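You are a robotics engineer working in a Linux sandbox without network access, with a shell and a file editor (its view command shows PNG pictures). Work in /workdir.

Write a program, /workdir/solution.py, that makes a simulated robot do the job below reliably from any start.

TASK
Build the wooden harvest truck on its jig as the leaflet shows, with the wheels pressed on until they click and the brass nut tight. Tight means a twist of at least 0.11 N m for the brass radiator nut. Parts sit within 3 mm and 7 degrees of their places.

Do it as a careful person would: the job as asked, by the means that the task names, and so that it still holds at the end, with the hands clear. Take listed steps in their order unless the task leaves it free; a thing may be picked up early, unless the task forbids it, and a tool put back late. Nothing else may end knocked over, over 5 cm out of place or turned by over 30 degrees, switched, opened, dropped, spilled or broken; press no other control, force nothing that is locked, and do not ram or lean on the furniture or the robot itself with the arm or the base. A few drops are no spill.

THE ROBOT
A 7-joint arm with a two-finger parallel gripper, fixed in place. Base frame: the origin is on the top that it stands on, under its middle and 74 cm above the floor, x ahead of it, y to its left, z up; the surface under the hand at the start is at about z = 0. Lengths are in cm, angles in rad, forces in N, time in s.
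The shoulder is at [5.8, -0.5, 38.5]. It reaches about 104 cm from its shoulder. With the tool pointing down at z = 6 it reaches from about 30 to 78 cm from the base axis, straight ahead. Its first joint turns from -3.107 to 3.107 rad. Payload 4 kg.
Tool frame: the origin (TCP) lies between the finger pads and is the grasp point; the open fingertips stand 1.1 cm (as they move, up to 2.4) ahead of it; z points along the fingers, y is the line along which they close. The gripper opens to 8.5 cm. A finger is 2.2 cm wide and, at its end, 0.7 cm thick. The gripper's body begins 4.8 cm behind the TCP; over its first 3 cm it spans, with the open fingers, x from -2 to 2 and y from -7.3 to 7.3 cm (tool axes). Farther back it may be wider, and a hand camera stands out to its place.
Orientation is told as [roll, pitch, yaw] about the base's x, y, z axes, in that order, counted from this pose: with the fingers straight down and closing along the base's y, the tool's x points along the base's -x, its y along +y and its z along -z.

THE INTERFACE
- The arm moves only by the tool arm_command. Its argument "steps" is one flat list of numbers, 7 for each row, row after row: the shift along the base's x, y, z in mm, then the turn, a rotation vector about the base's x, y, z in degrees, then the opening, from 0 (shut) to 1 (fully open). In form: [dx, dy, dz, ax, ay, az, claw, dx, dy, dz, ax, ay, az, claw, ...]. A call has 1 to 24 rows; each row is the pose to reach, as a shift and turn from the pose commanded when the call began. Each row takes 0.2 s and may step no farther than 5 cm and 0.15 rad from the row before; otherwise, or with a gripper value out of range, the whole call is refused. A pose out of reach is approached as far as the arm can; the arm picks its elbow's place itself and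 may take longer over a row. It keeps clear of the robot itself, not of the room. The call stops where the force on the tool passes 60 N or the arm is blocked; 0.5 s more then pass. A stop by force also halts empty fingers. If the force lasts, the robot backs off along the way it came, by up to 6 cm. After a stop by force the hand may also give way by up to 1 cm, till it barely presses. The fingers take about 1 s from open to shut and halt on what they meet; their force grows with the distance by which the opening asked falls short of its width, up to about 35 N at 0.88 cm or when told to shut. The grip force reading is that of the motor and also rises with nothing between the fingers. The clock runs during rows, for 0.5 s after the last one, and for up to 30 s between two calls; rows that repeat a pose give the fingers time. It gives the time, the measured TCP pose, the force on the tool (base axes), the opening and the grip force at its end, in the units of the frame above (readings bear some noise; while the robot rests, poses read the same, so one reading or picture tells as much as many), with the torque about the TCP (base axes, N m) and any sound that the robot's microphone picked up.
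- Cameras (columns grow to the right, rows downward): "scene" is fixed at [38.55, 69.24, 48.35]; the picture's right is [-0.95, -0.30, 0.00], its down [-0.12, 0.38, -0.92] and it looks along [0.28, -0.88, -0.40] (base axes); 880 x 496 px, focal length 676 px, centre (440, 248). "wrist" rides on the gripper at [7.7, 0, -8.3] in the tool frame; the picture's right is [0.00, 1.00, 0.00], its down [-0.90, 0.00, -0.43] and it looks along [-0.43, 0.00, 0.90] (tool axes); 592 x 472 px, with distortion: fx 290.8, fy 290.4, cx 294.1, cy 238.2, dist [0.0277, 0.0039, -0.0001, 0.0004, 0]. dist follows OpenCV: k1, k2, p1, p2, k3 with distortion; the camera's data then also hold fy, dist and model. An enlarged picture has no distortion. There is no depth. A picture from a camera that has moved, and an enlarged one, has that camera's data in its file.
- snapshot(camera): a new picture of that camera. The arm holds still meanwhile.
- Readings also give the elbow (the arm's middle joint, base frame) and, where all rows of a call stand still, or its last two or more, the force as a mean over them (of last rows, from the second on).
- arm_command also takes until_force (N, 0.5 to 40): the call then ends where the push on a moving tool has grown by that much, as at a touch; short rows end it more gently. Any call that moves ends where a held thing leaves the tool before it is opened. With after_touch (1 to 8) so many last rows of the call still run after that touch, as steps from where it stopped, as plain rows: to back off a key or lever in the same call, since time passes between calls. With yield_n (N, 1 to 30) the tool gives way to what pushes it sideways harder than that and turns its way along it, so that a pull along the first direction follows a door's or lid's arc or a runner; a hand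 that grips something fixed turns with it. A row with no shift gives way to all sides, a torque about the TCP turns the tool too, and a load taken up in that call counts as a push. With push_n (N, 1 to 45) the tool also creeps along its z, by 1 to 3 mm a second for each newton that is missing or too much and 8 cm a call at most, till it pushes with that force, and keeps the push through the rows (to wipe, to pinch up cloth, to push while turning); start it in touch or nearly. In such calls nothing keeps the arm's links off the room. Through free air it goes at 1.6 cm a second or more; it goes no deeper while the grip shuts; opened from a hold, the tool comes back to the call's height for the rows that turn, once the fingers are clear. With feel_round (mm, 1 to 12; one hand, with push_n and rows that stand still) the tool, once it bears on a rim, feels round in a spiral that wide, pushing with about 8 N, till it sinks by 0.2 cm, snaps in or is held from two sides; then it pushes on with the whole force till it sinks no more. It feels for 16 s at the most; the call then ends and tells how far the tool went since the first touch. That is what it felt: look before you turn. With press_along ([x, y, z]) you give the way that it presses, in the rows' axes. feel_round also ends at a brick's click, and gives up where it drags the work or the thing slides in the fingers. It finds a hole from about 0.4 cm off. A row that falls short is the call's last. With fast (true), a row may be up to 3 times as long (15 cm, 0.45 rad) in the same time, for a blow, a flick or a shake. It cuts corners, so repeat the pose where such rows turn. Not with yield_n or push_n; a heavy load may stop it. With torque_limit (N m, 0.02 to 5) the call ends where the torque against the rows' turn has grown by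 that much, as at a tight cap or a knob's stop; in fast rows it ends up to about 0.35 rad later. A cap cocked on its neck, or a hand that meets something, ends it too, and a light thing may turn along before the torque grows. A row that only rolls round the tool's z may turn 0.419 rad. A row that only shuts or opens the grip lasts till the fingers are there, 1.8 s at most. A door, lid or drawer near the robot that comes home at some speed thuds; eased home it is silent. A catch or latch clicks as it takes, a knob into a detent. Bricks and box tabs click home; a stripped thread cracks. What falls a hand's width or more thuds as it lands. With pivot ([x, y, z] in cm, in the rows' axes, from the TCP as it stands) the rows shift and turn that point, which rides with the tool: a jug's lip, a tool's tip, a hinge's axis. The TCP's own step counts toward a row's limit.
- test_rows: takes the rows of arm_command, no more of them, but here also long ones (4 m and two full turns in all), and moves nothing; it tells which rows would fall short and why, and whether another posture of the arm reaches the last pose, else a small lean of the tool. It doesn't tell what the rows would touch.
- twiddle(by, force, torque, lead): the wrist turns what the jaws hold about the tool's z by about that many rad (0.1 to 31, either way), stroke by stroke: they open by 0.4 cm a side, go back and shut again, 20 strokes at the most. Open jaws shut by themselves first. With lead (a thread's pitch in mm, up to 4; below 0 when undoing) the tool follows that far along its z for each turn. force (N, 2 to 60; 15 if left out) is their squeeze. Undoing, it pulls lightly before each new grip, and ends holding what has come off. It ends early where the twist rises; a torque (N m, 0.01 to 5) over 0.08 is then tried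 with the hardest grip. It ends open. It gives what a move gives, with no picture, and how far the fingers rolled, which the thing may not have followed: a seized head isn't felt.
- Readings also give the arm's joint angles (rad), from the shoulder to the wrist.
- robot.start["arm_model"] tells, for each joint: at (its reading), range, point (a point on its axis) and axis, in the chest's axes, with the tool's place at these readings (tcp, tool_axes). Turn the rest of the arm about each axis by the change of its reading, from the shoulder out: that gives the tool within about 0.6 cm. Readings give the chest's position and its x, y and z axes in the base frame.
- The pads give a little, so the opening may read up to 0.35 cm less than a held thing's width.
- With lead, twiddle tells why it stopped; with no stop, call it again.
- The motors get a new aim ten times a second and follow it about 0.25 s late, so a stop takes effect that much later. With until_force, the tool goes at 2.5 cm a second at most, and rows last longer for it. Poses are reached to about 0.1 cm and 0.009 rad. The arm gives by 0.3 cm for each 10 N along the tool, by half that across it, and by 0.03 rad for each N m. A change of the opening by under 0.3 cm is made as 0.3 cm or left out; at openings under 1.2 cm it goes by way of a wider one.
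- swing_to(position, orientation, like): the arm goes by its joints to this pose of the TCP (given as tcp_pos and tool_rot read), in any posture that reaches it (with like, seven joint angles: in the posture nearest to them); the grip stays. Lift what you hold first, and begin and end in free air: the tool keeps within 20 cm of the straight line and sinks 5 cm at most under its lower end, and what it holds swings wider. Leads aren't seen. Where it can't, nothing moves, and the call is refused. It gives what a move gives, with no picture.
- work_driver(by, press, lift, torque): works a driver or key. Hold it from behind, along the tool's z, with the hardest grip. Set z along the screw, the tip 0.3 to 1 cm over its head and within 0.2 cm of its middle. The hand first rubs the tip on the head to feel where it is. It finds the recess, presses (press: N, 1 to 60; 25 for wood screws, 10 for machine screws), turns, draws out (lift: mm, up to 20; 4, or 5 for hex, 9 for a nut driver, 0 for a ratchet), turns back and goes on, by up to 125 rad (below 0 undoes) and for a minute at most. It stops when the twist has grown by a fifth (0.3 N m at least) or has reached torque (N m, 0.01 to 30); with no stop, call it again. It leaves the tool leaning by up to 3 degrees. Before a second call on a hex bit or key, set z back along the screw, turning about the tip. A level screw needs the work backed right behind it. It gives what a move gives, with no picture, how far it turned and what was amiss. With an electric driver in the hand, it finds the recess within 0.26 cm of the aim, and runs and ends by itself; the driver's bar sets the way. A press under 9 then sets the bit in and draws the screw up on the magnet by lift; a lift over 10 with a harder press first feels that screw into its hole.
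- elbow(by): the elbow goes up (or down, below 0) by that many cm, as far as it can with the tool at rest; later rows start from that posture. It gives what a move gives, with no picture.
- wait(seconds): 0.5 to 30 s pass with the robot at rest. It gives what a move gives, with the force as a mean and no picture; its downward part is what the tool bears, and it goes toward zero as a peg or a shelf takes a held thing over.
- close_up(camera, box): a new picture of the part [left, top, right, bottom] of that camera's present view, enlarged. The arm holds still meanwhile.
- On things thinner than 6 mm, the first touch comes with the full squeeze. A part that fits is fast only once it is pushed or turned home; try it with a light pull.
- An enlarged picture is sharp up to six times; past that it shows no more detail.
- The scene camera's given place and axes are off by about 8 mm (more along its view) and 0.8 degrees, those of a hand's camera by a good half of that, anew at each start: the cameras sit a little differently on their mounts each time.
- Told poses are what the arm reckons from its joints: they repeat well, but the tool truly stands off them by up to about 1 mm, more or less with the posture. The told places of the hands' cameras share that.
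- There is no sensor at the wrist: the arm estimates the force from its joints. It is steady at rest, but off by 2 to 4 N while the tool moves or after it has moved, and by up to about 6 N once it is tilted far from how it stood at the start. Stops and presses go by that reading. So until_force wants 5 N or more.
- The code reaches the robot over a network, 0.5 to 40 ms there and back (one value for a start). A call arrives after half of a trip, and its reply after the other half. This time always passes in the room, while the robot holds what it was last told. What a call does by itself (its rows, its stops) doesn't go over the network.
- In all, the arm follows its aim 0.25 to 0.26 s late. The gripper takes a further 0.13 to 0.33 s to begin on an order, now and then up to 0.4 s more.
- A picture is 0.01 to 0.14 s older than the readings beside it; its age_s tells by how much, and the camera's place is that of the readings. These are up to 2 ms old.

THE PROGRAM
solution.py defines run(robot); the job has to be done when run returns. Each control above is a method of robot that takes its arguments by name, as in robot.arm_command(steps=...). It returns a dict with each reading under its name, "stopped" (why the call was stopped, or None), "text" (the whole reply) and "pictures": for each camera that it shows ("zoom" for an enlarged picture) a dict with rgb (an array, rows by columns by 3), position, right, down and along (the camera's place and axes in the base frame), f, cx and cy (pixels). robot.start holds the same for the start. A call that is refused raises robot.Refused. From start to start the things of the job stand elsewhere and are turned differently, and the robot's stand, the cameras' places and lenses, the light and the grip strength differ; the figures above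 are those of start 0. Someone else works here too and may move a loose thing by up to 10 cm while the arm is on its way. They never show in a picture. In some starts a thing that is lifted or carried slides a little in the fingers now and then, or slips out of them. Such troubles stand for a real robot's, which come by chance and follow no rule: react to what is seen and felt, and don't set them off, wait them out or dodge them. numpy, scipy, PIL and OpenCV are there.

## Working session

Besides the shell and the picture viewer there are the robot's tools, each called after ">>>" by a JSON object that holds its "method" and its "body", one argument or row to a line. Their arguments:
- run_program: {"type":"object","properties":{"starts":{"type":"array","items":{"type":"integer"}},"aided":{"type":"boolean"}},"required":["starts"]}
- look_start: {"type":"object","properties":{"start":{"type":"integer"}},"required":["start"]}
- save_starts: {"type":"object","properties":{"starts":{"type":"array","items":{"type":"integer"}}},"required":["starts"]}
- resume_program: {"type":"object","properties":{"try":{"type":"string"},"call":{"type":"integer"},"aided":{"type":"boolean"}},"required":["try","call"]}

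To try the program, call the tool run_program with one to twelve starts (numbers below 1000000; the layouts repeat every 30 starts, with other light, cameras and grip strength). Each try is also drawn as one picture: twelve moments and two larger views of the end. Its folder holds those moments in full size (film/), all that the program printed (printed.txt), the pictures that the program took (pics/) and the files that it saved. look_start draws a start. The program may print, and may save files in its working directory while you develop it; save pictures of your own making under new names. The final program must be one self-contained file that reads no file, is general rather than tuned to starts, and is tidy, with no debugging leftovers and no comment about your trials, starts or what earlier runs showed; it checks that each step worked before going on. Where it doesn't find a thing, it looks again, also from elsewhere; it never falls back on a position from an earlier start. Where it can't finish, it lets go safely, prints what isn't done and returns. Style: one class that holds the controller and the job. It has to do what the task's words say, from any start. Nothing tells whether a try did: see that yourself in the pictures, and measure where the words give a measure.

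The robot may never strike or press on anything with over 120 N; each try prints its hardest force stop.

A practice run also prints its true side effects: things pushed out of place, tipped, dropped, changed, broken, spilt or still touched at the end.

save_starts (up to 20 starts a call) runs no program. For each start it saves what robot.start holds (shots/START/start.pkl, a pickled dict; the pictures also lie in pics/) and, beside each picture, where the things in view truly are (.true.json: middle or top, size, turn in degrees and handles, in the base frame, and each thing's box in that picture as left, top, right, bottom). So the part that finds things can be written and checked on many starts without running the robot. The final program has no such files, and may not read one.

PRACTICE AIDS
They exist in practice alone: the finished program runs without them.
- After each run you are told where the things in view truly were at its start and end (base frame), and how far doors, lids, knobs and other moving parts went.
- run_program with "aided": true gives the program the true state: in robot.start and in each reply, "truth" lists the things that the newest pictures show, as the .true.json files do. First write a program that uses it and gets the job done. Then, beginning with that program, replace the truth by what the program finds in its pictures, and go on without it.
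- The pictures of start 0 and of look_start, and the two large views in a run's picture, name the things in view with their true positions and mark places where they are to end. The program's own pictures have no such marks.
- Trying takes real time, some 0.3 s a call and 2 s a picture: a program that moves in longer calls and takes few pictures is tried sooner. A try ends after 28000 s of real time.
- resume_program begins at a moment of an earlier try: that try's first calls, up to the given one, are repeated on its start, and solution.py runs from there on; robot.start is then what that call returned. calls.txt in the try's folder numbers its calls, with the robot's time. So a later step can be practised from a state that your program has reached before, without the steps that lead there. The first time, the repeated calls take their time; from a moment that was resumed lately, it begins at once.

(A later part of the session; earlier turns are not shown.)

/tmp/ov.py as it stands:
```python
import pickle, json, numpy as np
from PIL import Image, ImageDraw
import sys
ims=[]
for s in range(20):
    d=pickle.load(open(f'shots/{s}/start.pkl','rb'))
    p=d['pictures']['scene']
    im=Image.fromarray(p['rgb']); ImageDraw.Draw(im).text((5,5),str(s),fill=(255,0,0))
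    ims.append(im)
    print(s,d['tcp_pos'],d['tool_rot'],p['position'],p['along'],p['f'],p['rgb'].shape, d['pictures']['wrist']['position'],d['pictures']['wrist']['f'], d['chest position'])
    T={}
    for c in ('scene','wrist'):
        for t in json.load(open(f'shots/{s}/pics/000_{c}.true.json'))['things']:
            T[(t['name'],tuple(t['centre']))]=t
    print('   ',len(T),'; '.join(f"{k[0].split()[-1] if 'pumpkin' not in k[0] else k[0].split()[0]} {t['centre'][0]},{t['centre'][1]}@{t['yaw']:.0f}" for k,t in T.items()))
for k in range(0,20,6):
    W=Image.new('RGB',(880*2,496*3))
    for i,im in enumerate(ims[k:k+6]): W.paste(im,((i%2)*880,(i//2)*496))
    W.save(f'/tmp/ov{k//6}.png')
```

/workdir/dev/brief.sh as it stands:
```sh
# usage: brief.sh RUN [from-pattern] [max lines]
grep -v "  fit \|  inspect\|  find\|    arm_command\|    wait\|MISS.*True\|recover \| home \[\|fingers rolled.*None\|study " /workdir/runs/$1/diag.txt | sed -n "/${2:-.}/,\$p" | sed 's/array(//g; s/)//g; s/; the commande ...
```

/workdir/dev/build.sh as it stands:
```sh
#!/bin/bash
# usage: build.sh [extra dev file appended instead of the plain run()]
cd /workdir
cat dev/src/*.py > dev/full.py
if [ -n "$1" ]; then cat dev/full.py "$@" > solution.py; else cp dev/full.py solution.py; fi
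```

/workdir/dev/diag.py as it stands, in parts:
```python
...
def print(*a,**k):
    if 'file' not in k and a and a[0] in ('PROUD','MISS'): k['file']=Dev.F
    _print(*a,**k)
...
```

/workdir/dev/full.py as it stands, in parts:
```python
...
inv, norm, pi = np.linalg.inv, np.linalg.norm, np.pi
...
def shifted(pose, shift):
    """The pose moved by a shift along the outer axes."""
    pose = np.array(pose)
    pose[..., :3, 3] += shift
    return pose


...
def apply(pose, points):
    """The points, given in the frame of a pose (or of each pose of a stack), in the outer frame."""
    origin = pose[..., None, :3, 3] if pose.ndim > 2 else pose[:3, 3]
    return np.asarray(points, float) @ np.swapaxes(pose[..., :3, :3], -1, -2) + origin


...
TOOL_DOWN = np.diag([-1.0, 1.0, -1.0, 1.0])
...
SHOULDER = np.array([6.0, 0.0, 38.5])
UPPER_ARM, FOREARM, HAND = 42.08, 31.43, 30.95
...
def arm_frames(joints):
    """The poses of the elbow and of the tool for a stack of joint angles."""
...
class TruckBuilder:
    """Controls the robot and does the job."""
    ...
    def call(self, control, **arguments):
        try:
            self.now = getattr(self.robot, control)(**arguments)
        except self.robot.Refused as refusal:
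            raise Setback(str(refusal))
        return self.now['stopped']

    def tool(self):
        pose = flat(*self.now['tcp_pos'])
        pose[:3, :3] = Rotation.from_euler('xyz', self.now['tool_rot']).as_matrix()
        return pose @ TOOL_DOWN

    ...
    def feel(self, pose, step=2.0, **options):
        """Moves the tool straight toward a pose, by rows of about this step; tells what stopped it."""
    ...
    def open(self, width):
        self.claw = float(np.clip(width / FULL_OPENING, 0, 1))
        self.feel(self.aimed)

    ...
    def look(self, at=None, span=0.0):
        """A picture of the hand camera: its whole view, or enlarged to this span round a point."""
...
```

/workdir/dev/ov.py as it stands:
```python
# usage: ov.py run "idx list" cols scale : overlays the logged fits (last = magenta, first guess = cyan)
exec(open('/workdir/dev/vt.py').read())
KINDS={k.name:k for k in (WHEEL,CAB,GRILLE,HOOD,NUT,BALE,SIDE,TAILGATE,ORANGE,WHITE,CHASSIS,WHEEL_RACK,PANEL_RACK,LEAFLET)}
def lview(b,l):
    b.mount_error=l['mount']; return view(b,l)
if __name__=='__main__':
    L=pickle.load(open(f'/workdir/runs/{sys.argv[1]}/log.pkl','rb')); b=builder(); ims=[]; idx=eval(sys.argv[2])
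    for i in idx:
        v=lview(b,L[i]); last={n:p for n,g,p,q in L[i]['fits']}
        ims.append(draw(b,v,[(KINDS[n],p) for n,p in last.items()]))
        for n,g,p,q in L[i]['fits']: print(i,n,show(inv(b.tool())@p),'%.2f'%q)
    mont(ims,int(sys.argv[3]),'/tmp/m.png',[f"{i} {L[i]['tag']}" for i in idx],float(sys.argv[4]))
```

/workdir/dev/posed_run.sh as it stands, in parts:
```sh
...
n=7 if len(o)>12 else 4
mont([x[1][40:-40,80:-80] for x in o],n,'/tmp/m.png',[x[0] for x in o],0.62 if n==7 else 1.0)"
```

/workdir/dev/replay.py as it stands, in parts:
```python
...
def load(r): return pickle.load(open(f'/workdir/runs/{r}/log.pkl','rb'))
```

```bash
cd /workdir; ls runs | tail -8; ls runs/021_start17; grep -n "no way" runs/021_start17/diag.txt | head -5; grep -n -i "refus\|no way" runs/021_start17/calls.txt | head -20; cat dev/replay.py; cat dev/resume.py
```

```text
018_start15
018_start16
018_start7
019_start8
020_start17
020_start7
021_start17
021_start7
calls.txt
diag.txt
film
film.png
log.pkl
pics
printed.txt
solution.py
362:[789 1819] SETBACK in put_down it found no way there; nothing moved at [5.33, 52.0, 9.88] op 6.4
365:[792 1826] SETBACK in put_down it found no way there; nothing moved at [5.26, 52.13, 8.59] op 6.4
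368:[794 1828] SETBACK in put_down it found no way there; nothing moved at [5.28, 52.13, 10.13] op 6.4
371:[797 1839] SETBACK in put_down it found no way there; nothing moved at [5.24, 52.2, 8.77] op 6.4
374:[799 1842] SETBACK in put_down it found no way there; nothing moved at [5.23, 52.22, 10.33] op 6.4
# helpers to replay logged states offline
exec(open('/workdir/dev/ov.py').read().split("if __name__")[0])
def restore(b,l):
    b.now=l['read']; b.aimed=b.tool(); b.mount_error=l['mount']; b.chassis=l['chassis']; b.screens=l['screens']
    b.parts=[Part(kind=KINDS[n],pose=p,place=pl,lost=lo) for n,p,pl,lo in l['state']]
    c=[p for p in b.parts if p.kind.name==l['held'] and p.place is None]
    b.held=c[l['held_k']] if 'held_k' in l and c else (c[0] if c else None); b.in_hand=b.gripped=l['in_hand']
def load(r): return pickle.load(open(f'/workdir/runs/{r}/log.pkl','rb'))

# dev: continue a logged run from the moment that robot.start belongs to (log named in /workdir/dev/resume.txt)
KINDS={k.name:k for k in (WHEEL,CAB,GRILLE,HOOD,NUT,BALE,SIDE,TAILGATE,ORANGE,WHITE,CHASSIS,WHEEL_RACK,PANEL_RACK,LEAFLET)}
def resumed(robot):
    name,*opts=open('/workdir/dev/resume.txt').read().split()
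    L=pickle.load(open(f'/workdir/runs/{name}/log.pkl','rb')); t=robot.start['time']
    l=[e for e in L if e['read']['time']<=t+1e-6][-1]
    first=pickle.load(open('/workdir/shots/0/start.pkl','rb'))
    import json,glob
    lens=json.load(open(sorted(glob.glob(f'/workdir/runs/{name}/pics/*wrist.json'))[0])) if False else None
    robot.start.setdefault('pictures',{}); robot.start['pictures'].setdefault('wrist',first['pictures']['wrist']); robot.start['pictures'].setdefault('scene',first['pictures']['scene'])
    b=Dev(robot); b.mount_error=l['mount']; b.chassis=l['chassis']; b.screens=l['screens']; b.n=l['n']
    b.parts=[Part(kind=KINDS[n],pose=p,place=pl,lost=lo) for n,p,pl,lo in l['state']]
    c=[p for p in b.parts if p.kind.name==l['held'] and p.place is None]
    b.claw=b.opening()/FULL_OPENING
    if c: b.held=c[l.get('held_k') or 0]; b.in_hand=b.gripped=l['in_hand']; b.width=l.get('width') or round(b.opening(),2); b.leant=b.lean(); b.claw=0.0
    return b,opts
def run(robot):
    d,opts=resumed(robot); t=time.time(); d.take_stock=lambda: None
    global STEPS
    STEPS=[(k,pl) for k,pl in STEPS if not any(p.kind is k and p.place is not None and norm((p.place-pl)[:3,3])<1 for p in d.parts)]
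    if opts: STEPS=eval(opts[0])
    try: d.build()
    finally:
        pickle.dump(d.log,open('log.pkl','wb')); d.say('END real %.0f s'%(time.time()-t))
```

```bash
cd /workdir; bash dev/brief.sh 021_start17 "===== 6" 110
```

```text
[719 1660] ===== 6 hood
[719 1660] grasp hood cost 2.3 w 4.8 tilt 32 from +z0 to +z0
[731 1688] put_down hood up +z0 tilt 32
[739 1711] grasp hood cost 1.0 w 4.8 tilt 0 from +z0 to FIT
[755 1733] DROP hood at [30.41 54.1 11.5 ] s 19 of 25
[773 1767] posed 228 4 views hood spot [31.86 37.45 1. ] ('at', [31.91, 37.94, 2.42], 'on truck', [ 3.62, 13.69, -1.78], '-y0' q 1.00 15s
[773 1767] TRUTH teal truck hood [31.9, 37.9, 2.4] yaw 118.0 tilt 90 [0.0, 4.8]
[773 1767] grasp hood cost 4.5 w 6.4 tilt 50 from -y0 to +z0
[786 1803] put_down hood up +z0 tilt 40
[789 1819] SETBACK in put_down it found no way there; nothing moved at [5.33, 52.0, 9.88] op 6.4
[791 1821] put_down hood up +z0 tilt 40
[792 1826] SETBACK in put_down it found no way there; nothing moved at [5.26, 52.13, 8.59] op 6.4
[794 1828] put_down hood up +z0 tilt 40
[794 1828] SETBACK in put_down it found no way there; nothing moved at [5.28, 52.13, 10.13] op 6.4
[797 1839] SETBACK in put_down it found no way there; nothing moved at [5.24, 52.2, 8.77] op 6.4
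[836 1941] IMPASSE the hood could not be fitted
[837 1942] ===== 7 nut
[837 1942] grasp nut cost 0.8 w 2.1 tilt 8 from +z0 to +z0
[849 1962] put_down nut up +z0 tilt 8
[857 1978] grasp nut cost 0.2 w 2.1 tilt 0 from +z0 to FIT
[873 2002] DROP nut at [31.03 55.41 10.72] s 15 of 21
[891 2036] posed 243 4 views nut spot [25.53 45.26 5.5 ] ('at', [25.4 , 44.07, 0.84], 'on truck', [ 3.93, 4.75, -3.36], '-z2' q 0.94 13s
[891 2036] posed 243 4 views wheel spot [25.53 45.26 5.5 ] ('at', [22.85, 42.46, 3.51], 'on truck', [ 6.88, 4.11, -0.69], '-z17' q 0.98 13s
[891 2036] posed 243 4 views cab spot [25.53 45.26 5.5 ] False q 0.00 1s
[891 2036] posed 243 4 views hood spot [25.53 45.26 5.5 ] False q 0.00 1s
[891 2036] TRUTH brass radiator nut [25.4, 44.1, 0.9] yaw 46.0 tilt 180 [0.0, 1.7]
[891 2036] planned nut False 14s
[892 2036] IMPASSE the nut could not be fitted
[892 2036] ===== 8 bale
[892 2036] grasp bale cost 1.3 w 3.8 tilt 0 from +z0 to FIT
[896 2072] SETBACK in grasp the bale is not where it was at [13.96, 55.24, 9.43] op 4.93
[914 2106] posed 250 4 views bale spot [14.99 59.45 1. ] ('at', [15.11, 59.71, 0.81], 'on truck', [ 0.23, -13.59, -3.39], '+z1' q 0.98 9s
[914 2106] TRUTH little hay bale [15.2, 59.7, 0.8] yaw -110.0 tilt 0 [0.0, 1.6]
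[914 2106] grasp bale cost 1.6 w 3.8 tilt 8 from +z1 to FIT
[930 2144] DROP bale at [20.32 45.67 8.96] s 18 of 20
[949 2181] posed 258 4 views bale spot [20.58 45.99 5.5 ] ('at', [20.24, 45.7 , 5.02], 'on truck', [ 6.45, -0.03, 0.82], '+z0' q 0.99 15s
[949 2181] posed 258 4 views cab spot [20.58 45.99 5.5 ] False q 0.00 2s
[949 2181] TRUTH little hay bale [20.3, 45.7, 5.0] yaw 45.0 tilt 0 [4.2, 5.8]
[949 2181] ===== 9 side
[949 2181] planned side False 2s
[950 2181] IMPASSE the side could not be fitted
[950 2181] ===== 10 side
[950 2181] grasp side cost 0.4 w 0.7 tilt 0 from +z0 to FIT
[961 2219] insert side up +z0 tilt 0
[975 2239] ===== 11 tailgate
[975 2239] grasp tailgate cost 0.2 w 0.7 tilt 0 from +z0 to FIT
[990 2264] DROP tailgate at [ 7.4 39.99 7.14] s 4 of 17
[1008 2299] posed 276 4 views tailgate spot [ 8.89 41.39 1. ] ('at', [ 7.72, 41.8 , 1.44], 'on truck', [18.04, -6.12, -2.76], '+y22' q 0.85 14s
[1008 2299] TRUTH cream truck tailgate [7.5, 41.3, 1.6] yaw 20.0 tilt 107 [0.0, 3.2]
[1008 2299] planned tailgate True 13s
[1008 2299] grasp tailgate cost 8.3 w 2.6 tilt 48 from +y22 to -x0
[1013 2336] SETBACK in grasp it found no way there; nothing moved at [1.97, 47.62, 8.18] op 3.71
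[1015 2338] planned tailgate True 14s
[1015 2338] grasp tailgate cost 8.3 w 2.6 tilt 48 from +y22 to -x0
[1016 2352] SETBACK in grasp it found no way there; nothing moved at [1.99, 47.59, 9.66] op 3.71
[1018 2355] planned tailgate True 13s
[1018 2355] grasp tailgate cost 8.3 w 2.6 tilt 48 from +y22 to -x0
[1019 2368] SETBACK in grasp it found no way there; nothing moved at [1.99, 47.6, 11.17] op 3.71
[1021 2371] planned tailgate True 14s
[1022 2385] SETBACK in grasp it found no way there; nothing moved at [1.98, 47.57, 12.68] op 3.71
[1081 2691] IMPASSE the tailgate could not be fitted
[1081 2691] ===== 12 orange pumpkin
[1081 2691] grasp orange pumpkin cost 0.4 w 3.5 tilt 0 from +z0 to FIT
[1082 2693] SETBACK in grasp it found no way there; nothing moved at [1.02, 48.16, 22.97] op 4.65
[1084 2696] grasp orange pumpkin cost 0.4 w 3.5 tilt 0 from +z0 to FIT
[1085 2698] SETBACK in grasp it found no way there; nothing moved at [1.03, 48.13, 24.42] op 4.65
[1087 2700] grasp orange pumpkin cost 0.4 w 3.5 tilt 0 from +z0 to FIT
[1088 2702] SETBACK in grasp it found no way there; nothing moved at [1.0, 48.17, 25.95] op 4.65
[1090 2705] grasp orange pumpkin cost 0.4 w 3.5 tilt 0 from +z0 to FIT
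[1091 2707] SETBACK in grasp it found no way there; nothing moved at [1.0, 48.17, 27.44] op 4.65
[1095 2713] END real 2666 s chassis 24.80 50.22 4.20|-0.0 -0.0 -135.0
```

```bash
cd /workdir; sed -n 780,800p runs/021_start17/calls.txt | cut -c1-330; echo; sed -n 1008,1018p runs/021_start17/calls.txt | cut -c1-330; tail -12 runs/021_start17/calls.txt | cut -c1-330; tail -20 runs/021_start17/printed.txt
```

```text
780 1796.7 s arm_command
781 1796.7 s close_up
782 1798.7 s arm_command
783 1800.4 s arm_command
784 1801.9 s arm_command
785 1802.6 s arm_command
786 1802.6 s close_up
787 1808.4 s swing_to
788 1812.3 s swing_to
789 1818.7 s swing_to
790 1820.2 s wait
791 1821.3 s arm_command
792 1825.8 s swing_to
793 1827.3 s wait
794 1828.4 s arm_command
795 1833.4 s wait
796 1834.5 s arm_command
797 1839.2 s swing_to
798 1840.7 s wait
799 1841.8 s arm_command
800 1846.8 s wait

1008 2299.2 s close_up
1009 2327.7 s arm_command
1010 2331.1 s swing_to
1011 2333.2 s swing_to
1012 2334.5 s swing_to
1013 2335.6 s swing_to
1014 2337.1 s wait
1015 2338.2 s arm_command
1016 2352.1 s arm_command
1017 2353.7 s wait
1018 2354.8 s arm_command
1084 2695.8 s arm_command
1085 2697.6 s arm_command
1086 2699.2 s wait
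1087 2700.3 s arm_command
1088 2702.0 s arm_command
1089 2703.6 s wait
1090 2704.7 s arm_command
1091 2706.6 s arm_command
1092 2708.1 s wait
1093 2709.2 s arm_command
1094 2711.1 s arm_command
1095 2712.7 s wait
    try: d.build()
         ~~~~~~~^^
  File "solution.py", line 1395, in build
    self.install(thing, place)
    ~~~~~~~~~~~~^^^^^^^^^^^^^^
  File "solution.py", line 1507, in _install
    try: TruckBuilder.install(d,thing,place)
         ~~~~~~~~~~~~~~~~~~~~^^^^^^^^^^^^^^^
  File "solution.py", line 1388, in install
    self.recover(thing, goal)
    ~~~~~~~~~~~~^^^^^^^^^^^^^
  File "solution.py", line 1474, in f
    try: return getattr(TruckBuilder,name)(self,*a,**k)
                ~~~~~~~~~~~~~~~~~~~~~~~~~~^^^^^^^^^^^^^
  File "solution.py", line 1357, in recover
    self.feel(self.above(self.aimed), 1.0, until_force=10)
              ~~~~~~~~~~^^^^^^^^^^^^
  File "solution.py", line 617, in above
    raise Setback('a pose is out of reach')
<run_path>.Setback: a pose is out of reach
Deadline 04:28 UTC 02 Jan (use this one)
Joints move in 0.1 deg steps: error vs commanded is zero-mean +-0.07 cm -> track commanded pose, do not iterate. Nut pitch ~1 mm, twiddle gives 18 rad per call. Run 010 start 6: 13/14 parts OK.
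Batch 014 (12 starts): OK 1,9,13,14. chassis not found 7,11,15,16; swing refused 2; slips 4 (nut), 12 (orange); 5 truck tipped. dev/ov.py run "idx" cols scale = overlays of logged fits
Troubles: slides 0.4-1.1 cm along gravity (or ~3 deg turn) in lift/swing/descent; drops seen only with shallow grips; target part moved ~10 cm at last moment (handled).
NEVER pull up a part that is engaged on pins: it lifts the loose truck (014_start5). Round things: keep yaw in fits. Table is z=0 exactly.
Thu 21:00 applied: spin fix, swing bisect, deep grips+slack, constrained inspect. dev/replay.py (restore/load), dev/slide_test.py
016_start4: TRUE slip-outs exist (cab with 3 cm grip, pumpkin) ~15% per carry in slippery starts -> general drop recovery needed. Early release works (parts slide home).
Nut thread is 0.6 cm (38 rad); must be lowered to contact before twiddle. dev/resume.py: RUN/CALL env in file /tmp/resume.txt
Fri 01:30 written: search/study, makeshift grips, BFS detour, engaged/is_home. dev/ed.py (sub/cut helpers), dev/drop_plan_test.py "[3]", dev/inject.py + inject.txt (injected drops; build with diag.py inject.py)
```

View /workdir/runs/021_start17/film.png

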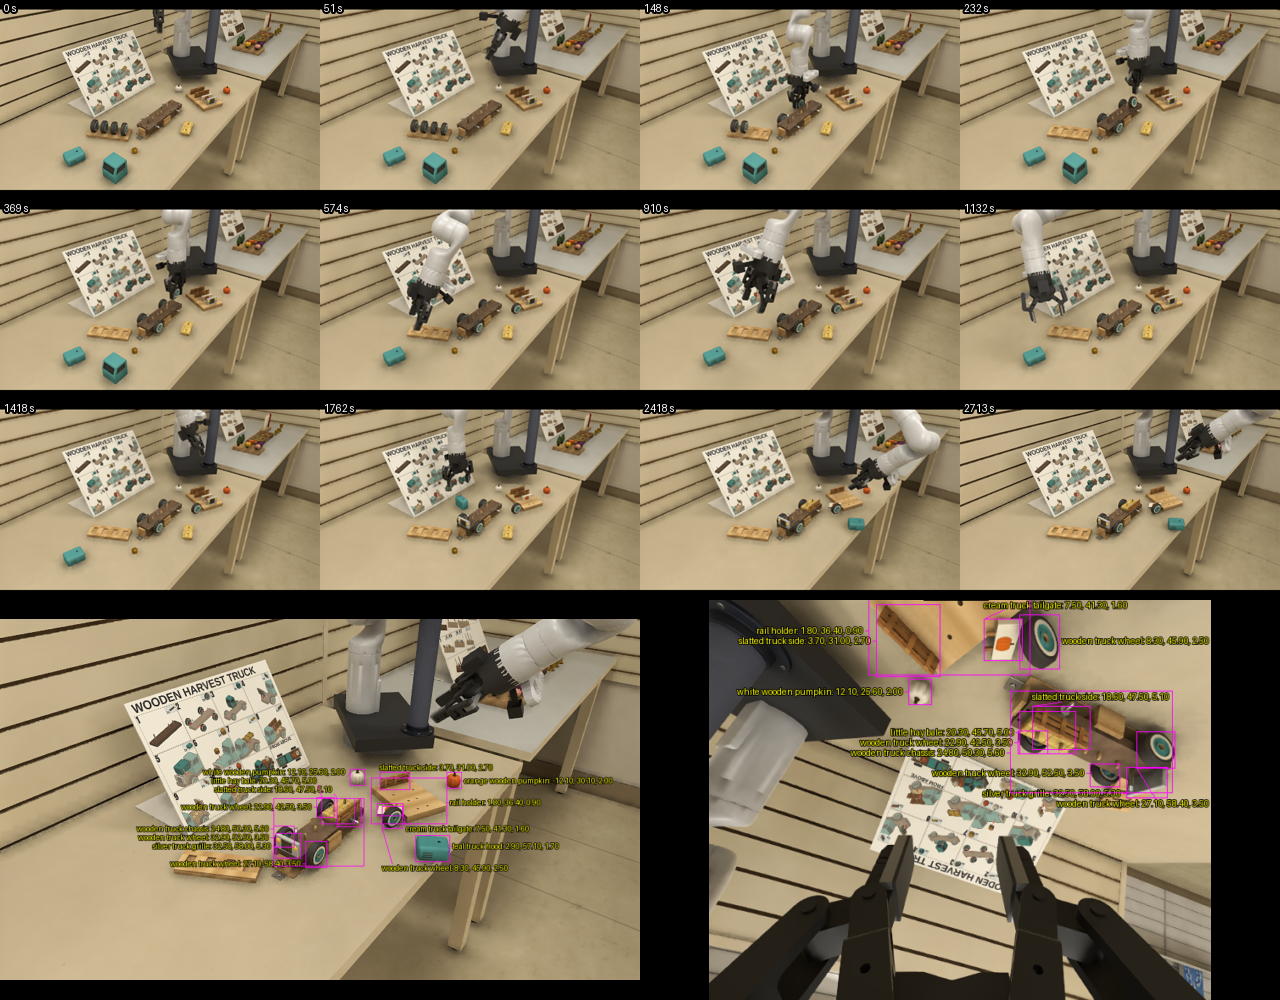

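```bash
cd /workdir; cat > /tmp/t1.py <<'E'
exec(open('/workdir/dev/replay.py').read())
L=load('021_start17')
np.set_printoptions(precision=2,suppress=True,linewidth=170)
def info(q):
    q=np.array(q); el,tool=arm_frames(q)
    sh=SHOULDER; e=el[:3,3]; w=tool[:3,3]-HAND*tool[:3,2]
    seg=lambda a,b: min(norm((a+t*(b-a))[:2]-[-5,17.5]) for t in np.linspace(0,1,40))
    return f'q {q} elbow {e} wrist {w} tcp {tool[:3,3]} post-up {seg(sh,e):.1f} fore {seg(e,w):.1f}'
for l in L:
    if 780<l['n']<860 or l['n']>1000: print(l['n'],l['tag'][:20],info(l['read']['joint angles']))
print(L[0]['read'].keys())
E
python3 /tmp/t1.py; python3 - <<'E'
import pickle
s=pickle.load(open('/workdir/shots/17/start.pkl','rb')); print(s['arm_model']); print(s['text'])
E
```

```text
781 grasp hood q [ 1.52  1.23  0.05  2.39 -0.74 -1.14 -0.47] elbow [ 7.91 39.64 52.5 ] wrist [ 8.34 25.23 24.57] tcp [29.21 36.39  4.62] post-up 11.8 fore 15.4
786  q [ 1.48  1.17  0.08  2.38 -0.7  -1.09 -0.42] elbow [ 9.33 38.63 54.86] wrist [10.05 26.12 26.03] tcp [30.89 37.29  6.07] post-up 12.5 fore 17.3
842 grasp nut q [ 1.12  1.23 -0.03  0.74  0.    1.03  0.18] elbow [23.12 35.8  52.52] wrist [35.19 62.13 40.34] tcp [36.43 66.41  9.71] post-up 17.5 fore 33.5
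844 grasp nut q [ 1.12  1.32 -0.03  0.69  0.    0.99  0.18] elbow [23.5  36.78 49.06] wrist [35.33 62.67 35.73] tcp [36.54 66.87  5.09] post-up 17.5 fore 34.4
849  q [ 1.12  1.33 -0.03  0.64  0.    1.04  0.18] elbow [23.62 36.84 48.66] wrist [35.66 63.19 36.48] tcp [36.67 67.35  5.82] post-up 17.5 fore 34.5
853 put_down nut up +z0  q [ 1.06  0.89  0.03  1.81  0.3   0.45 -1.84] elbow [21.92 28.71 64.83] wrist [29.04 39.81 36.3 ] tcp [33.   37.55  5.69] post-up 18.1 fore 29.2
1002 study tailgate q [ 1.56  0.69 -0.02  2.01  0.17  0.43  1.81] elbow [ 6.07 26.8  70.95] wrist [ 5.51 40.08 42.47] tcp [ 7.16 40.59 11.57] post-up 11.1 fore 14.5
1005 study tailgate q [ 1.43  0.69  0.01  2.02 -0.13  0.41 -1.83] elbow [ 9.7  26.47 71.  ] wrist [11.84 39.42 42.44] tcp [10.5  40.31 11.53] post-up 13.3 fore 17.2
1008 study tailgate q [ 1.42  0.72 -0.01  1.92 -0.09  0.52 -1.09] elbow [10.21 27.51 70.06] wrist [12.33 42.34 42.43] tcp [10.77 41.9  11.52] post-up 13.5 fore 18.2
dict_keys(['stopped', 'text', 'time', 'tcp_pos', 'tool_rot', 'wrist_force', 'mean force', 'torque', 'opening', 'grip_force', 'joint angles', 'elbow', 'chest position', 'chest axes', 'truth'])
{'at': [1.04057, 0.281, -0.07365, 1.67866, 0.02129, 1.18298, 2.02266], 'range': [[-3.05433, 3.05433], [-2.19911, 2.19911], [-3.05433, 3.05433], [0.03491, 2.53073], [-3.05433, 3.05433], [-2.04204, 2.04204], [-3.05433, 3.05433]], 'point': [[6.0, 0.0, -12.83], [6.46, -0.27, 0.0], [9.96, 4.44, 20.22], [12.34, 9.75, 40.44], [20.18, 27.4, 32.57], [24.44, 36.23, 28.56], [24.42, 36.24, 11.82]], 'axis': [[0.0, 0.0, 1.0], [-0.8627, 0.5057, 0.0], [-0.1402, -0.2392, -0.9608], [-0.8961, 0.4434, 0.0204], [-0.4036, -0.8331, 0.3784], [-0.8998, 0.4362, 0.0006], [0.0006, -0.0001, 1.0]], 'slides': [False, False, False, False, False, False, False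], 'tcp': [24.41, 36.24, -2.39], 'tool_axes': [[-1.0, -0.0006, 0.0006], [-0.0006, 1.0, 0.0001], [-0.0006, 0.0001, -1.0]]}
time: 0.0
tcp_pos: [24.4, 36.24, 36.08]
tool_rot: [0.0, 0.0, 0.0]
wrist_force: [0.0, 0.0, 0.0]
torque: [0.0, 0.0, 0.0]
opening: 8.5
grip_force: 0.1
joint angles: [1.04, 0.281, -0.073, 1.679, 0.021, 1.183, 2.023]
elbow: [12.3, 9.81, 78.9]
chest position: [0.02, 0.01, 38.47]
chest axes: [[1.0, 0.0, 0.0], [0.0, 1.0, 0.0], [0.0, 0.0, 1.0]]
```

```bash
cd /workdir; cat > /tmp/t2.py <<'E'
import json,glob,numpy as np
for s in range(20):
    T={}
    for f in glob.glob(f'shots/{s}/pics/*.true.json'):
        d=json.load(open(f)); d=d if isinstance(d,list) else d.get('things',d)
        for t in d: T[(t['name'],round(t['centre'][0]))]=t
    out=[]
    for (n,_),t in T.items():
        x,y,z=t['centre']; a=np.arctan2(y,x-6)
        if 'chassis' in n: c=(x,y,t['yaw'])
        if a>1.4 or a<-1.6: out.append('%s(%.0f,%.0f a%.2f r%.0f)'%(n.split()[-1] if 'pumpkin' not in n else n[:5],x,y,a,np.hypot(x-6,y)))
    print(s,c,' '.join(out))
E
python3 /tmp/t2.py; cat dev/plan_test.py dev/truthworld.py
```

```text
0 (57.3, -10.7, 135.0) 
1 (57.3, -10.7, 135.0) 
2 (53.1, -12.0, 180.0) 
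3 (46.0, 29.1, -135.0) 
4 (53.1, -12.0, 180.0) 
5 (57.3, -10.7, 135.0) 
6 (45.9, 13.4, 45.0) 
7 (33.0, 51.9, 90.0) 
8 (33.0, 51.9, 90.0) leaflet(3,64 a1.62 r64)
9 (53.0, 13.4, 45.0) 
10 (48.1, 33.0, 180.0) white(1,31 a1.74 r31)
11 (48.1, 33.0, 180.0) 
12 (53.0, 20.4, 45.0) 
13 (48.1, 33.0, 180.0) orang(11,33 a1.43 r34)
14 (48.1, -7.0, 180.0) 
15 (48.1, -7.0, 180.0) 
16 (48.1, -7.0, 180.0) 
17 (24.8, 50.3, -135.0) side(2,35 a1.67 r35) side(4,31 a1.64 r31) tailgate(1,38 a1.70 r39) grille(0,42 a1.71 r42) bale(15,57 a1.42 r58) orang(-12,30 a2.11 r35)
18 (24.8, 50.3, -135.0) 
19 (49.4, 24.0, 45.0) 
import sys,time,pickle; sys.path.insert(0,'/workdir/dev')
exec(open('/workdir/dev/full.py').read())
from lay import things,short
exec(open('/workdir/dev/truthworld.py').read())
np.set_printoptions(precision=2,suppress=True,linewidth=160)
for s in eval(sys.argv[1]):
    T=things(s)
    if s==2: T.append(dict(name='chassis',centre=[53.1,-12,5.6],yaw=180))
    if not any('chassis' in t['name'] for t in T): continue
    R=SimpleNamespace(start=pickle.load(open(f'/workdir/shots/{s}/start.pkl','rb')))
    b=TruckBuilder(R); world_from_truth(b,T); out=[]; t0=time.time()
    for kd,pl in STEPS:
        c=[p for p in b.parts if p.kind is kd and p.place is None]
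        if not c: out.append(kd.name+':missing'); continue
        g=b.chassis@pl
        for i in range(5):
            plan=b.next_move(kd,g); last=plan and plan.fitting
            if plan is None: out.append(kd.name.upper()+':NONE'); c[0].pose=g; c[0].place=pl; break
            if not last or plan.cost>4: out.append(f"{'' if last else '>'}{plan.part.kind.name[:4]}:{plan.cost:.1f}/{np.degrees(np.arccos(-plan.take[2,2])):.0f}/{np.degrees(np.arccos(min(1,-(plan.goal@inv(plan.part.pose)@plan.take)[2,2]))):.0f}")
            plan.part.pose=plan.goal
            if last: plan.part.place=pl; break
    print(s,f'{time.time()-t0:.1f}s',' '.join(out))
def kind_of(name):
    if 'holder' in name: return None
    for k in (WHEEL,CAB,GRILLE,HOOD,NUT,BALE,SIDE,TAILGATE): 
        if name.endswith(k.name): return k
    if name.startswith('orange'): return ORANGE
    if name.startswith('white'): return WHITE
def truth_pose(t):
    k=kind_of(t['name']); x,y,z=t['centre']; a=np.radians(t['yaw'])
    if k is WHEEL: return flat(x,y,z,a)
    z=t['foot_top_z'][0]
    if k in (GRILLE,TAILGATE): return flat(x,y,z+1.1,a+pi/2)
    if k is SIDE: return flat(x,y,z+1.1,a)
    return flat(x,y,z,a)
def world_from_truth(b,T):
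    b.screens=list(STAND); b.parts=[]
    for t in T:
        P=flat(*t['centre'][:2],0,np.radians(t['yaw'])); k=kind_of(t['name'])
        if 'chassis' in t['name']: b.chassis=P@flat(z=4.2)
        elif 'leaflet' in t['name']: b.screens=b.screens+placed(P,grown(LEAFLET.solids,.7))
        elif k: b.parts.append(Part(kind=k,pose=truth_pose(t)))
    W=[p.pose for p in b.parts if p.kind is WHEEL]
    if len(W)==4: b.parts.append(Part(kind=WHEEL_RACK,pose=flat(*np.mean(W,0)[:2,3],0,heading(W[0]))))
    G=[p.pose for p in b.parts if p.kind is GRILLE]; S=[p.pose for p in b.parts if p.kind is TAILGATE]
    if G and S:
        d=(G[0]-S[0])[:3,3]/3.8; b.parts.append(Part(kind=PANEL_RACK,pose=flat(*(S[0][:3,3]-1.9*d)[:2],0,np.arctan2(d[1],d[0])-pi/2)))
```

```bash
cd /workdir
cat > dev/probe_post.py <<'E'
import pickle
np.set_printoptions(precision=2,suppress=True,linewidth=170)
def run(robot):
    b=TruckBuilder(robot); F=open('diag.txt','w'); rec=[]; pics=[]
    def go(q):
        q=np.array(q,float); P=arm_frames(q)[1]; a=Rotation.from_matrix((P@TOOL_DOWN)[:3,:3]).as_euler('xyz'); q0=np.array(b.now['joint angles'])
        try: st=b.call('swing_to',position=P[:3,3].tolist(),orientation=a.tolist(),like=q.tolist())
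        except Setback as e: st='REF '+str(e)
        b.aimed=b.tool(); got=np.array(b.now['joint angles']); rec.append((q0,q,got,st)); print(q,got,'%.2f'%np.abs(got-q).max(),st,file=F,flush=True)
        return not st and np.abs(got-q).max()<0.06
    # look at the post
    for q in ([1.0,0.2,0,1.6,0,1.2,1.5],[0.9,0.5,0,1.3,0.8,1.7,1.5],[0.9,0.7,0,0.9,1.2,1.8,1.5],[0.9,0.7,0,0.9,1.2,1.95,0.0],[0.9,0.7,0,0.9,1.2,1.95,-1.5],[0.9,0.7,0,0.9,1.2,1.95,-2.9]):
        go(q); v=b.look(); pics.append((v.told,v.image,v.focal,v.centre))
    for q2,q3,q4,q6 in ((1.1,0,0.7,0.9),(0.7,0,1.2,1.0),(0.45,0,1.5,1.1),(0.25,0,1.7,1.1),(0.05,0,1.8,1.1),(-0.2,0,1.9,1.2),(0.5,-0.9,1.6,1.2),(0.5,0.9,1.6,1.2),(0.8,-1.3,1.6,1.2)):
        print('--',file=F)
        go([1.0,q2,q3,q4,0,q6,0])
        for q1 in np.arange(1.4,2.6,0.04):
            if not go([q1,q2,q3,q4,0,q6,0]): break
        for back in (0.1,0.3):
            go([q1-back,q2,q3,q4,0,q6,0])
        if not go([1.0,q2,q3,q4,0,q6,0]):
            for _ in range(2): b.feel(shifted(b.aimed,(10,0,0)))
    pickle.dump((rec,pics),open('log.pkl','wb'))
E
dev/build.sh dev/probe_post.py
```

```text
(no output)
```

>>> {"method": "run_program", "body": {
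  "starts": [17],
  "aided": true
}}

```text
start 17: the program ran to its end; ended at 156 s after 116 calls; force stops 0; side effects: none; picture: runs/022_start17/film.png
truly, at the start (base frame, cm): teal truck hood middle [57.4, 68.8, 1.7], turned 29.0 degrees; teal truck cab middle [43.5, 77.3, 3.3], turned -135.0 degrees; slatted truck side middle [2.5, 34.6, 2.7], turned -161.0 degrees; slatted truck side middle [3.7, 31.0, 2.7], turned -161.0 degrees; cream truck tailgate middle [1.2, 38.2, 2.6], turned -71.0 degrees; silver truck grille middle [0.0, 41.8, 2.9], turned -71.0 degrees; little hay bale middle [15.0, 57.3, 0.8], turned -117.0 degrees; orange wooden pumpkin middle [-12.1, 30.1, 2.0], turned -147.0 degrees; white wooden pumpkin middle [12.1, 25.6, 2.0], turned 103.0 degrees; wooden truck wheel middle [40.2, 57.9, 3.3], turned -107.0 degrees; wooden truck wheel middle [44.0, 56.7, 3.3], turned -107.0 degrees; wooden truck wheel middle [47.8, 55.5, 3.3], turned -107.0 degrees; wooden truck wheel middle [51.7, 54.4, 3.3], turned -107.0 degrees; brass radiator nut middle [36.8, 67.6, 0.9], turned 117.0 degrees; wooden truck chassis middle [24.8, 50.3, 5.6], turned -135.0 degrees; truck leaflet middle [44.7, 23.2, 13.3], turned -135.0 degrees
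truly, at the end (base frame, cm): teal truck hood middle [57.4, 68.8, 1.7], turned 29.0 degrees; teal truck cab middle [43.5, 77.3, 3.3], turned -135.0 degrees; slatted truck side middle [2.5, 34.6, 2.7], turned -161.0 degrees; slatted truck side middle [3.7, 31.0, 2.7], turned -161.0 degrees; cream truck tailgate middle [1.2, 38.2, 2.6], turned -71.0 degrees; silver truck grille middle [0.0, 41.8, 2.9], turned -71.0 degrees; little hay bale middle [15.0, 57.3, 0.8], turned -117.0 degrees; orange wooden pumpkin middle [-12.1, 30.1, 2.0], turned -147.0 degrees; white wooden pumpkin middle [12.1, 25.6, 2.0], turned 103.0 degrees; wooden truck wheel middle [40.2, 57.9, 3.3], turned -107.0 degrees; wooden truck wheel middle [44.0, 56.7, 3.3], turned -107.0 degrees; wooden truck wheel middle [47.8, 55.5, 3.3], turned -107.0 degrees; wooden truck wheel middle [51.7, 54.4, 3.3], turned -107.0 degrees; brass radiator nut middle [36.8, 67.6, 0.9], turned 117.0 degrees; rail holder middle [1.9, 36.4, 0.9], turned -161.0 degrees
```

```bash
cd /workdir; cat > /tmp/t3.py <<'E'
exec(open('/workdir/dev/full.py').read())
import pickle
np.set_printoptions(precision=2,suppress=True,linewidth=170)
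rec,pics=pickle.load(open('runs/022_start17/log.pkl','rb'))
def info(q):
    el,tool=arm_frames(np.array(q)); e=el[:3,3]; w=tool[:3,3]-HAND*tool[:3,2]
    def seg(a,b):
        P=a+np.linspace(0,1,60)[:,None]*(b-a); d=norm(P[:,:2]-[-5,17.5],axis=1); return '%.1f@z%.0f'%(d.min(),P[d.argmin(),2])
    return f'up {seg(SHOULDER,e)} fore {seg(e,w)} hand {seg(w,tool[:3,3])}'
for k,(q0,q,got,st) in enumerate(rec):
    if st or np.abs(got-q).max()>0.03: print(k,q,got if not st else '',st and st[:90],'| want',info(q),'| at',info(got))
ims=[np.clip(p[1],0,255).astype(np.uint8) for p in pics]
for im,(told,_,f,c) in zip(ims,pics):
    for z in range(10,130,10):
        l=apply(inv(told),(-5,17.5,z))
        if l[2]>1: u=(c+f*l[:2]/l[2]).astype(int); cv2.circle(im,tuple(u.tolist()),3,(255,0,0),-1); cv2.putText(im,str(z),tuple(u.tolist()),0,0.6,(255,255,0),2)
m=np.vstack([np.hstack(ims[:3]),np.hstack(ims[3:])]); m=cv2.resize(m,None,fx=1400/m.shape[1],fy=1400/m.shape[1]); cv2.imwrite('/tmp/m.png',m[...,::-1])
E
python3 /tmp/t3.py
```

```text
0 [1.  0.2 0.  1.6 0.  1.2 1.5] [ 1.02  0.2   0.03  1.6  -0.01  1.2   1.51] None | want up 18.6@z80 fore 18.6@z80 hand 35.5@z73 | at up 18.4@z80 fore 18.4@z80 hand 35.5@z73
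1 [0.9 0.5 0.  1.3 0.8 1.7 1.5] [0.92 0.5  0.04 1.3  0.78 1.69 1.51] None | want up 19.5@z51 fore 23.5@z75 hand 48.0@z68 | at up 19.3@z52 fore 23.1@z75 hand 48.0@z68
4 [ 0.9   0.7   0.    0.9   1.2   1.95 -1.5 ] [ 0.91  0.7   0.03  0.9   1.18  1.94 -1.49] None | want up 19.5@z47 fore 28.0@z71 hand 55.1@z69 | at up 19.4@z47 fore 27.8@z71 hand 55.1@z69
5 [ 0.9   0.7   0.    0.9   1.2   1.95 -2.9 ] [ 0.92  0.7   0.05  0.9   1.17  1.93 -2.89] None | want up 19.5@z47 fore 28.0@z71 hand 55.1@z69 | at up 19.3@z47 fore 27.5@z71 hand 55.0@z69
8 [1.44 1.1  0.   0.7  0.   0.9  0.  ] [ 1.43  1.1  -0.03  0.69  0.04  0.91 -0.01] None | want up 13.1@z47 fore 25.2@z58 hand 53.8@z50 | at up 13.3@z47 fore 25.5@z58 hand 53.9@z50
14 [1.68 1.1  0.   0.7  0.   0.9  0.  ] [ 1.67  1.1  -0.03  0.7   0.03  0.9  -0.02] None | want up 9.0@z48 fore 20.9@z58 hand 50.3@z50 | at up 9.1@z48 fore 21.1@z58 hand 50.4@z50
15 [1.72 1.1  0.   0.7  0.   0.9  0.  ] [ 1.71  1.1  -0.04  0.7   0.04  0.9  -0.02] None | want up 8.2@z48 fore 20.3@z58 hand 49.8@z50 | at up 8.4@z48 fore 20.4@z58 hand 49.9@z51
16 [1.76 1.1  0.   0.7  0.   0.9  0.  ] [ 1.75  1.1  -0.04  0.7   0.05  0.9  -0.02] None | want up 7.5@z48 fore 19.7@z58 hand 49.4@z50 | at up 7.7@z48 fore 19.9@z58 hand 49.4@z51
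20 [1.92 1.1  0.   0.7  0.   0.9  0.  ]  REF it found no way there; nothing moved | want up 4.3@z49 fore 17.8@z58 hand 48.1@z50 | at up 5.2@z49 fore 18.3@z58 hand 48.4@z50
26 [1.44 0.7  0.   1.2  0.   1.   0.  ] [ 1.42  0.7  -0.04  1.2   0.03  1.   -0.02] None | want up 13.1@z58 fore 17.2@z71 hand 43.0@z61 | at up 13.5@z57 fore 17.7@z71 hand 43.0@z61
28 [1.52 0.7  0.   1.2  0.   1.   0.  ] [ 1.5   0.7  -0.03  1.2   0.03  1.   -0.02] None | want up 11.8@z59 fore 15.6@z71 hand 41.6@z61 | at up 12.1@z58 fore 15.9@z71 hand 41.6@z61
29 [1.56 0.7  0.   1.2  0.   1.   0.  ] [ 1.54  0.7  -0.04  1.2   0.04  1.   -0.02] None | want up 11.1@z59 fore 14.7@z71 hand 41.0@z61 | at up 11.5@z59 fore 15.2@z71 hand 41.0@z60
32 [1.68 0.7  0.   1.2  0.   1.   0.  ] [ 1.66  0.7  -0.04  1.2   0.04  1.   -0.02] None | want up 9.0@z61 fore 12.3@z71 hand 39.3@z61 | at up 9.4@z60 fore 12.8@z71 hand 39.3@z61
38 [1.92 0.7  0.   1.2  0.   1.   0.  ]  REF it found no way there; nothing moved | want up 4.3@z63 fore 8.1@z71 hand 36.9@z61 | at up 5.4@z62 fore 8.9@z71 hand 37.2@z61
44 [1.44 0.45 0.   1.5  0.   1.1  0.  ] [ 1.41  0.45 -0.04  1.5   0.03  1.1  -0.02] None | want up 13.1@z72 fore 13.3@z76 hand 34.2@z65 | at up 13.5@z71 fore 13.8@z76 hand 34.2@z65
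47 [1.56 0.45 0.   1.5  0.   1.1  0.  ]  REF it found no way there; nothing moved | want up 11.1@z74 fore 11.1@z76 hand 32.1@z65 | at up 11.7@z74 fore 11.8@z76 hand 32.8@z65
52 [1.4  0.25 0.   1.7  0.   1.1  0.  ] [ 1.36  0.26 -0.04  1.7   0.01  1.1  -0.02] None | want up 14.6@z79 fore 13.7@z77 hand 27.8@z68 | at up 14.9@z79 fore 14.0@z77 hand 28.0@z68
53 [1.44 0.25 0.   1.7  0.   1.1  0.  ] [ 1.39  0.26 -0.07  1.7   0.02  1.1  -0.02] None | want up 14.2@z79 fore 13.1@z77 hand 27.1@z68 | at up 14.7@z79 fore 13.5@z77 hand 27.2@z68
55 [1.14 0.25 0.   1.7  0.   1.1  0.  ] [ 1.18  0.25  0.04  1.7  -0.01  1.1   0.01] None | want up 17.2@z79 fore 17.2@z79 hand 33.1@z68 | at up 16.8@z79 fore 16.8@z79 hand 33.2@z68
59 [1.44 0.05 0.   1.8  0.   1.1  0.  ] [ 1.4   0.05 -0.05  1.8   0.01  1.1  -0.01] None | want up 19.0@z81 fore 13.1@z77 hand 21.0@z72 | at up 19.1@z81 fore 13.1@z77 hand 20.9@z72
60 [1.48 0.05 0.   1.8  0.   1.1  0.  ] [ 1.42  0.05 -0.07  1.8   0.01  1.1  -0.01] None | want up 19.0@z81 fore 12.4@z76 hand 20.2@z72 | at up 19.1@z81 fore 12.5@z76 hand 20.1@z72
62 [1.18 0.05 0.   1.8  0.   1.1  0.  ] [ 1.23  0.05  0.06  1.8  -0.01  1.1   0.01] None | want up 19.4@z81 fore 16.7@z78 hand 26.3@z72 | at up 19.3@z81 fore 16.7@z78 hand 26.5@z72
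63 [1.   0.05 0.   1.8  0.   1.1  0.  ] [ 1.13  0.05  0.14  1.8  -0.01  1.1   0.01] None | want up 19.8@z81 fore 18.6@z79 hand 30.0@z72 | at up 19.5@z81 fore 18.4@z79 hand 30.0@z72
64 [ 1.  -0.2  0.   1.9  0.   1.2  0. ] [ 0.96 -0.2  -0.03  1.9  -0.01  1.2   0.01] None | want up 20.7@z38 fore 18.6@z78 hand 23.3@z76 | at up 20.7@z38 fore 18.4@z78 hand 23.2@z76
67 [ 1.48 -0.2   0.    1.9   0.    1.2   0.  ] [ 1.43 -0.2  -0.04  1.9  -0.01  1.2   0.01] None | want up 20.7@z38 fore 12.4@z77 hand 14.0@z76 | at up 20.7@z38 fore 12.3@z77 hand 13.9@z76
68 [ 1.52 -0.2   0.    1.9   0.    1.2   0.  ] [ 1.44 -0.2  -0.06  1.9  -0.01  1.2   0.02] None | want up 20.7@z38 fore 11.8@z76 hand 13.2@z76 | at up 20.7@z38 fore 11.6@z77 hand 13.1@z76
71 [ 1.  -0.2  0.   1.9  0.   1.2  0. ] [ 0.97 -0.2  -0.02  1.9  -0.01  1.2   0.02] None | want up 20.7@z38 fore 18.6@z78 hand 23.3@z76 | at up 20.7@z38 fore 18.6@z78 hand 23.4@z76
77 [ 1.56  0.5  -0.9   1.6   0.    1.2   0.  ]  REF it found no way there; nothing moved | want up 11.5@z71 fore 8.1@z73 hand 22.3@z56 | at up 12.1@z71 fore 8.8@z73 hand 22.2@z53
81 [1.  0.5 0.9 1.6 0.  1.2 0. ] [ 1.04  0.5   0.86  1.6   0.02  1.2  -0.07] None | want up 18.9@z53 fore 22.7@z75 hand 52.4@z65 | at up 18.5@z55 fore 22.0@z75 hand 51.5@z64
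82 [1.4 0.5 0.9 1.6 0.  1.2 0. ] [ 1.37  0.49  0.85  1.59  0.03  1.21 -0.02] None | want up 14.1@z64 fore 15.3@z75 hand 44.8@z65 | at up 14.4@z65 fore 15.6@z75 hand 44.9@z65
83 [1.44 0.5  0.9  1.6  0.   1.2  0.  ] [ 1.41  0.48  0.84  1.6   0.04  1.2  -0.04] None | want up 13.5@z66 fore 14.5@z75 hand 44.0@z65 | at up 13.9@z66 fore 14.8@z75 hand 44.0@z65
84 [1.34 0.5  0.9  1.6  0.   1.2  0.  ] [ 1.32  0.49  0.86  1.6   0.03  1.2  -0.02] None | want up 15.0@z63 fore 16.4@z75 hand 46.0@z65 | at up 15.3@z63 fore 16.7@z75 hand 46.0@z65
85 [1.14 0.5  0.9  1.6  0.   1.2  0.  ] [ 1.12  0.49  0.86  1.6   0.02  1.2  -0.02] None | want up 17.5@z58 fore 20.2@z75 hand 49.9@z65 | at up 17.7@z57 fore 20.3@z75 hand 49.9@z65
86 [1.  0.5 0.9 1.6 0.  1.2 0. ] [ 1.07  0.51  0.87  1.59  0.05  1.2  -0.09] None | want up 18.9@z53 fore 22.7@z75 hand 52.4@z65 | at up 18.2@z55 fore 21.6@z75 hand 51.2@z64
102 [ 1.96  0.8  -1.3   1.6   0.    1.2   0.  ]  REF it found no way there; nothing moved | want up 4.1@z59 fore 9.6@z68 hand 29.5@z62 | at up 4.9@z60 fore 9.8@z68 hand 28.9@z61
```

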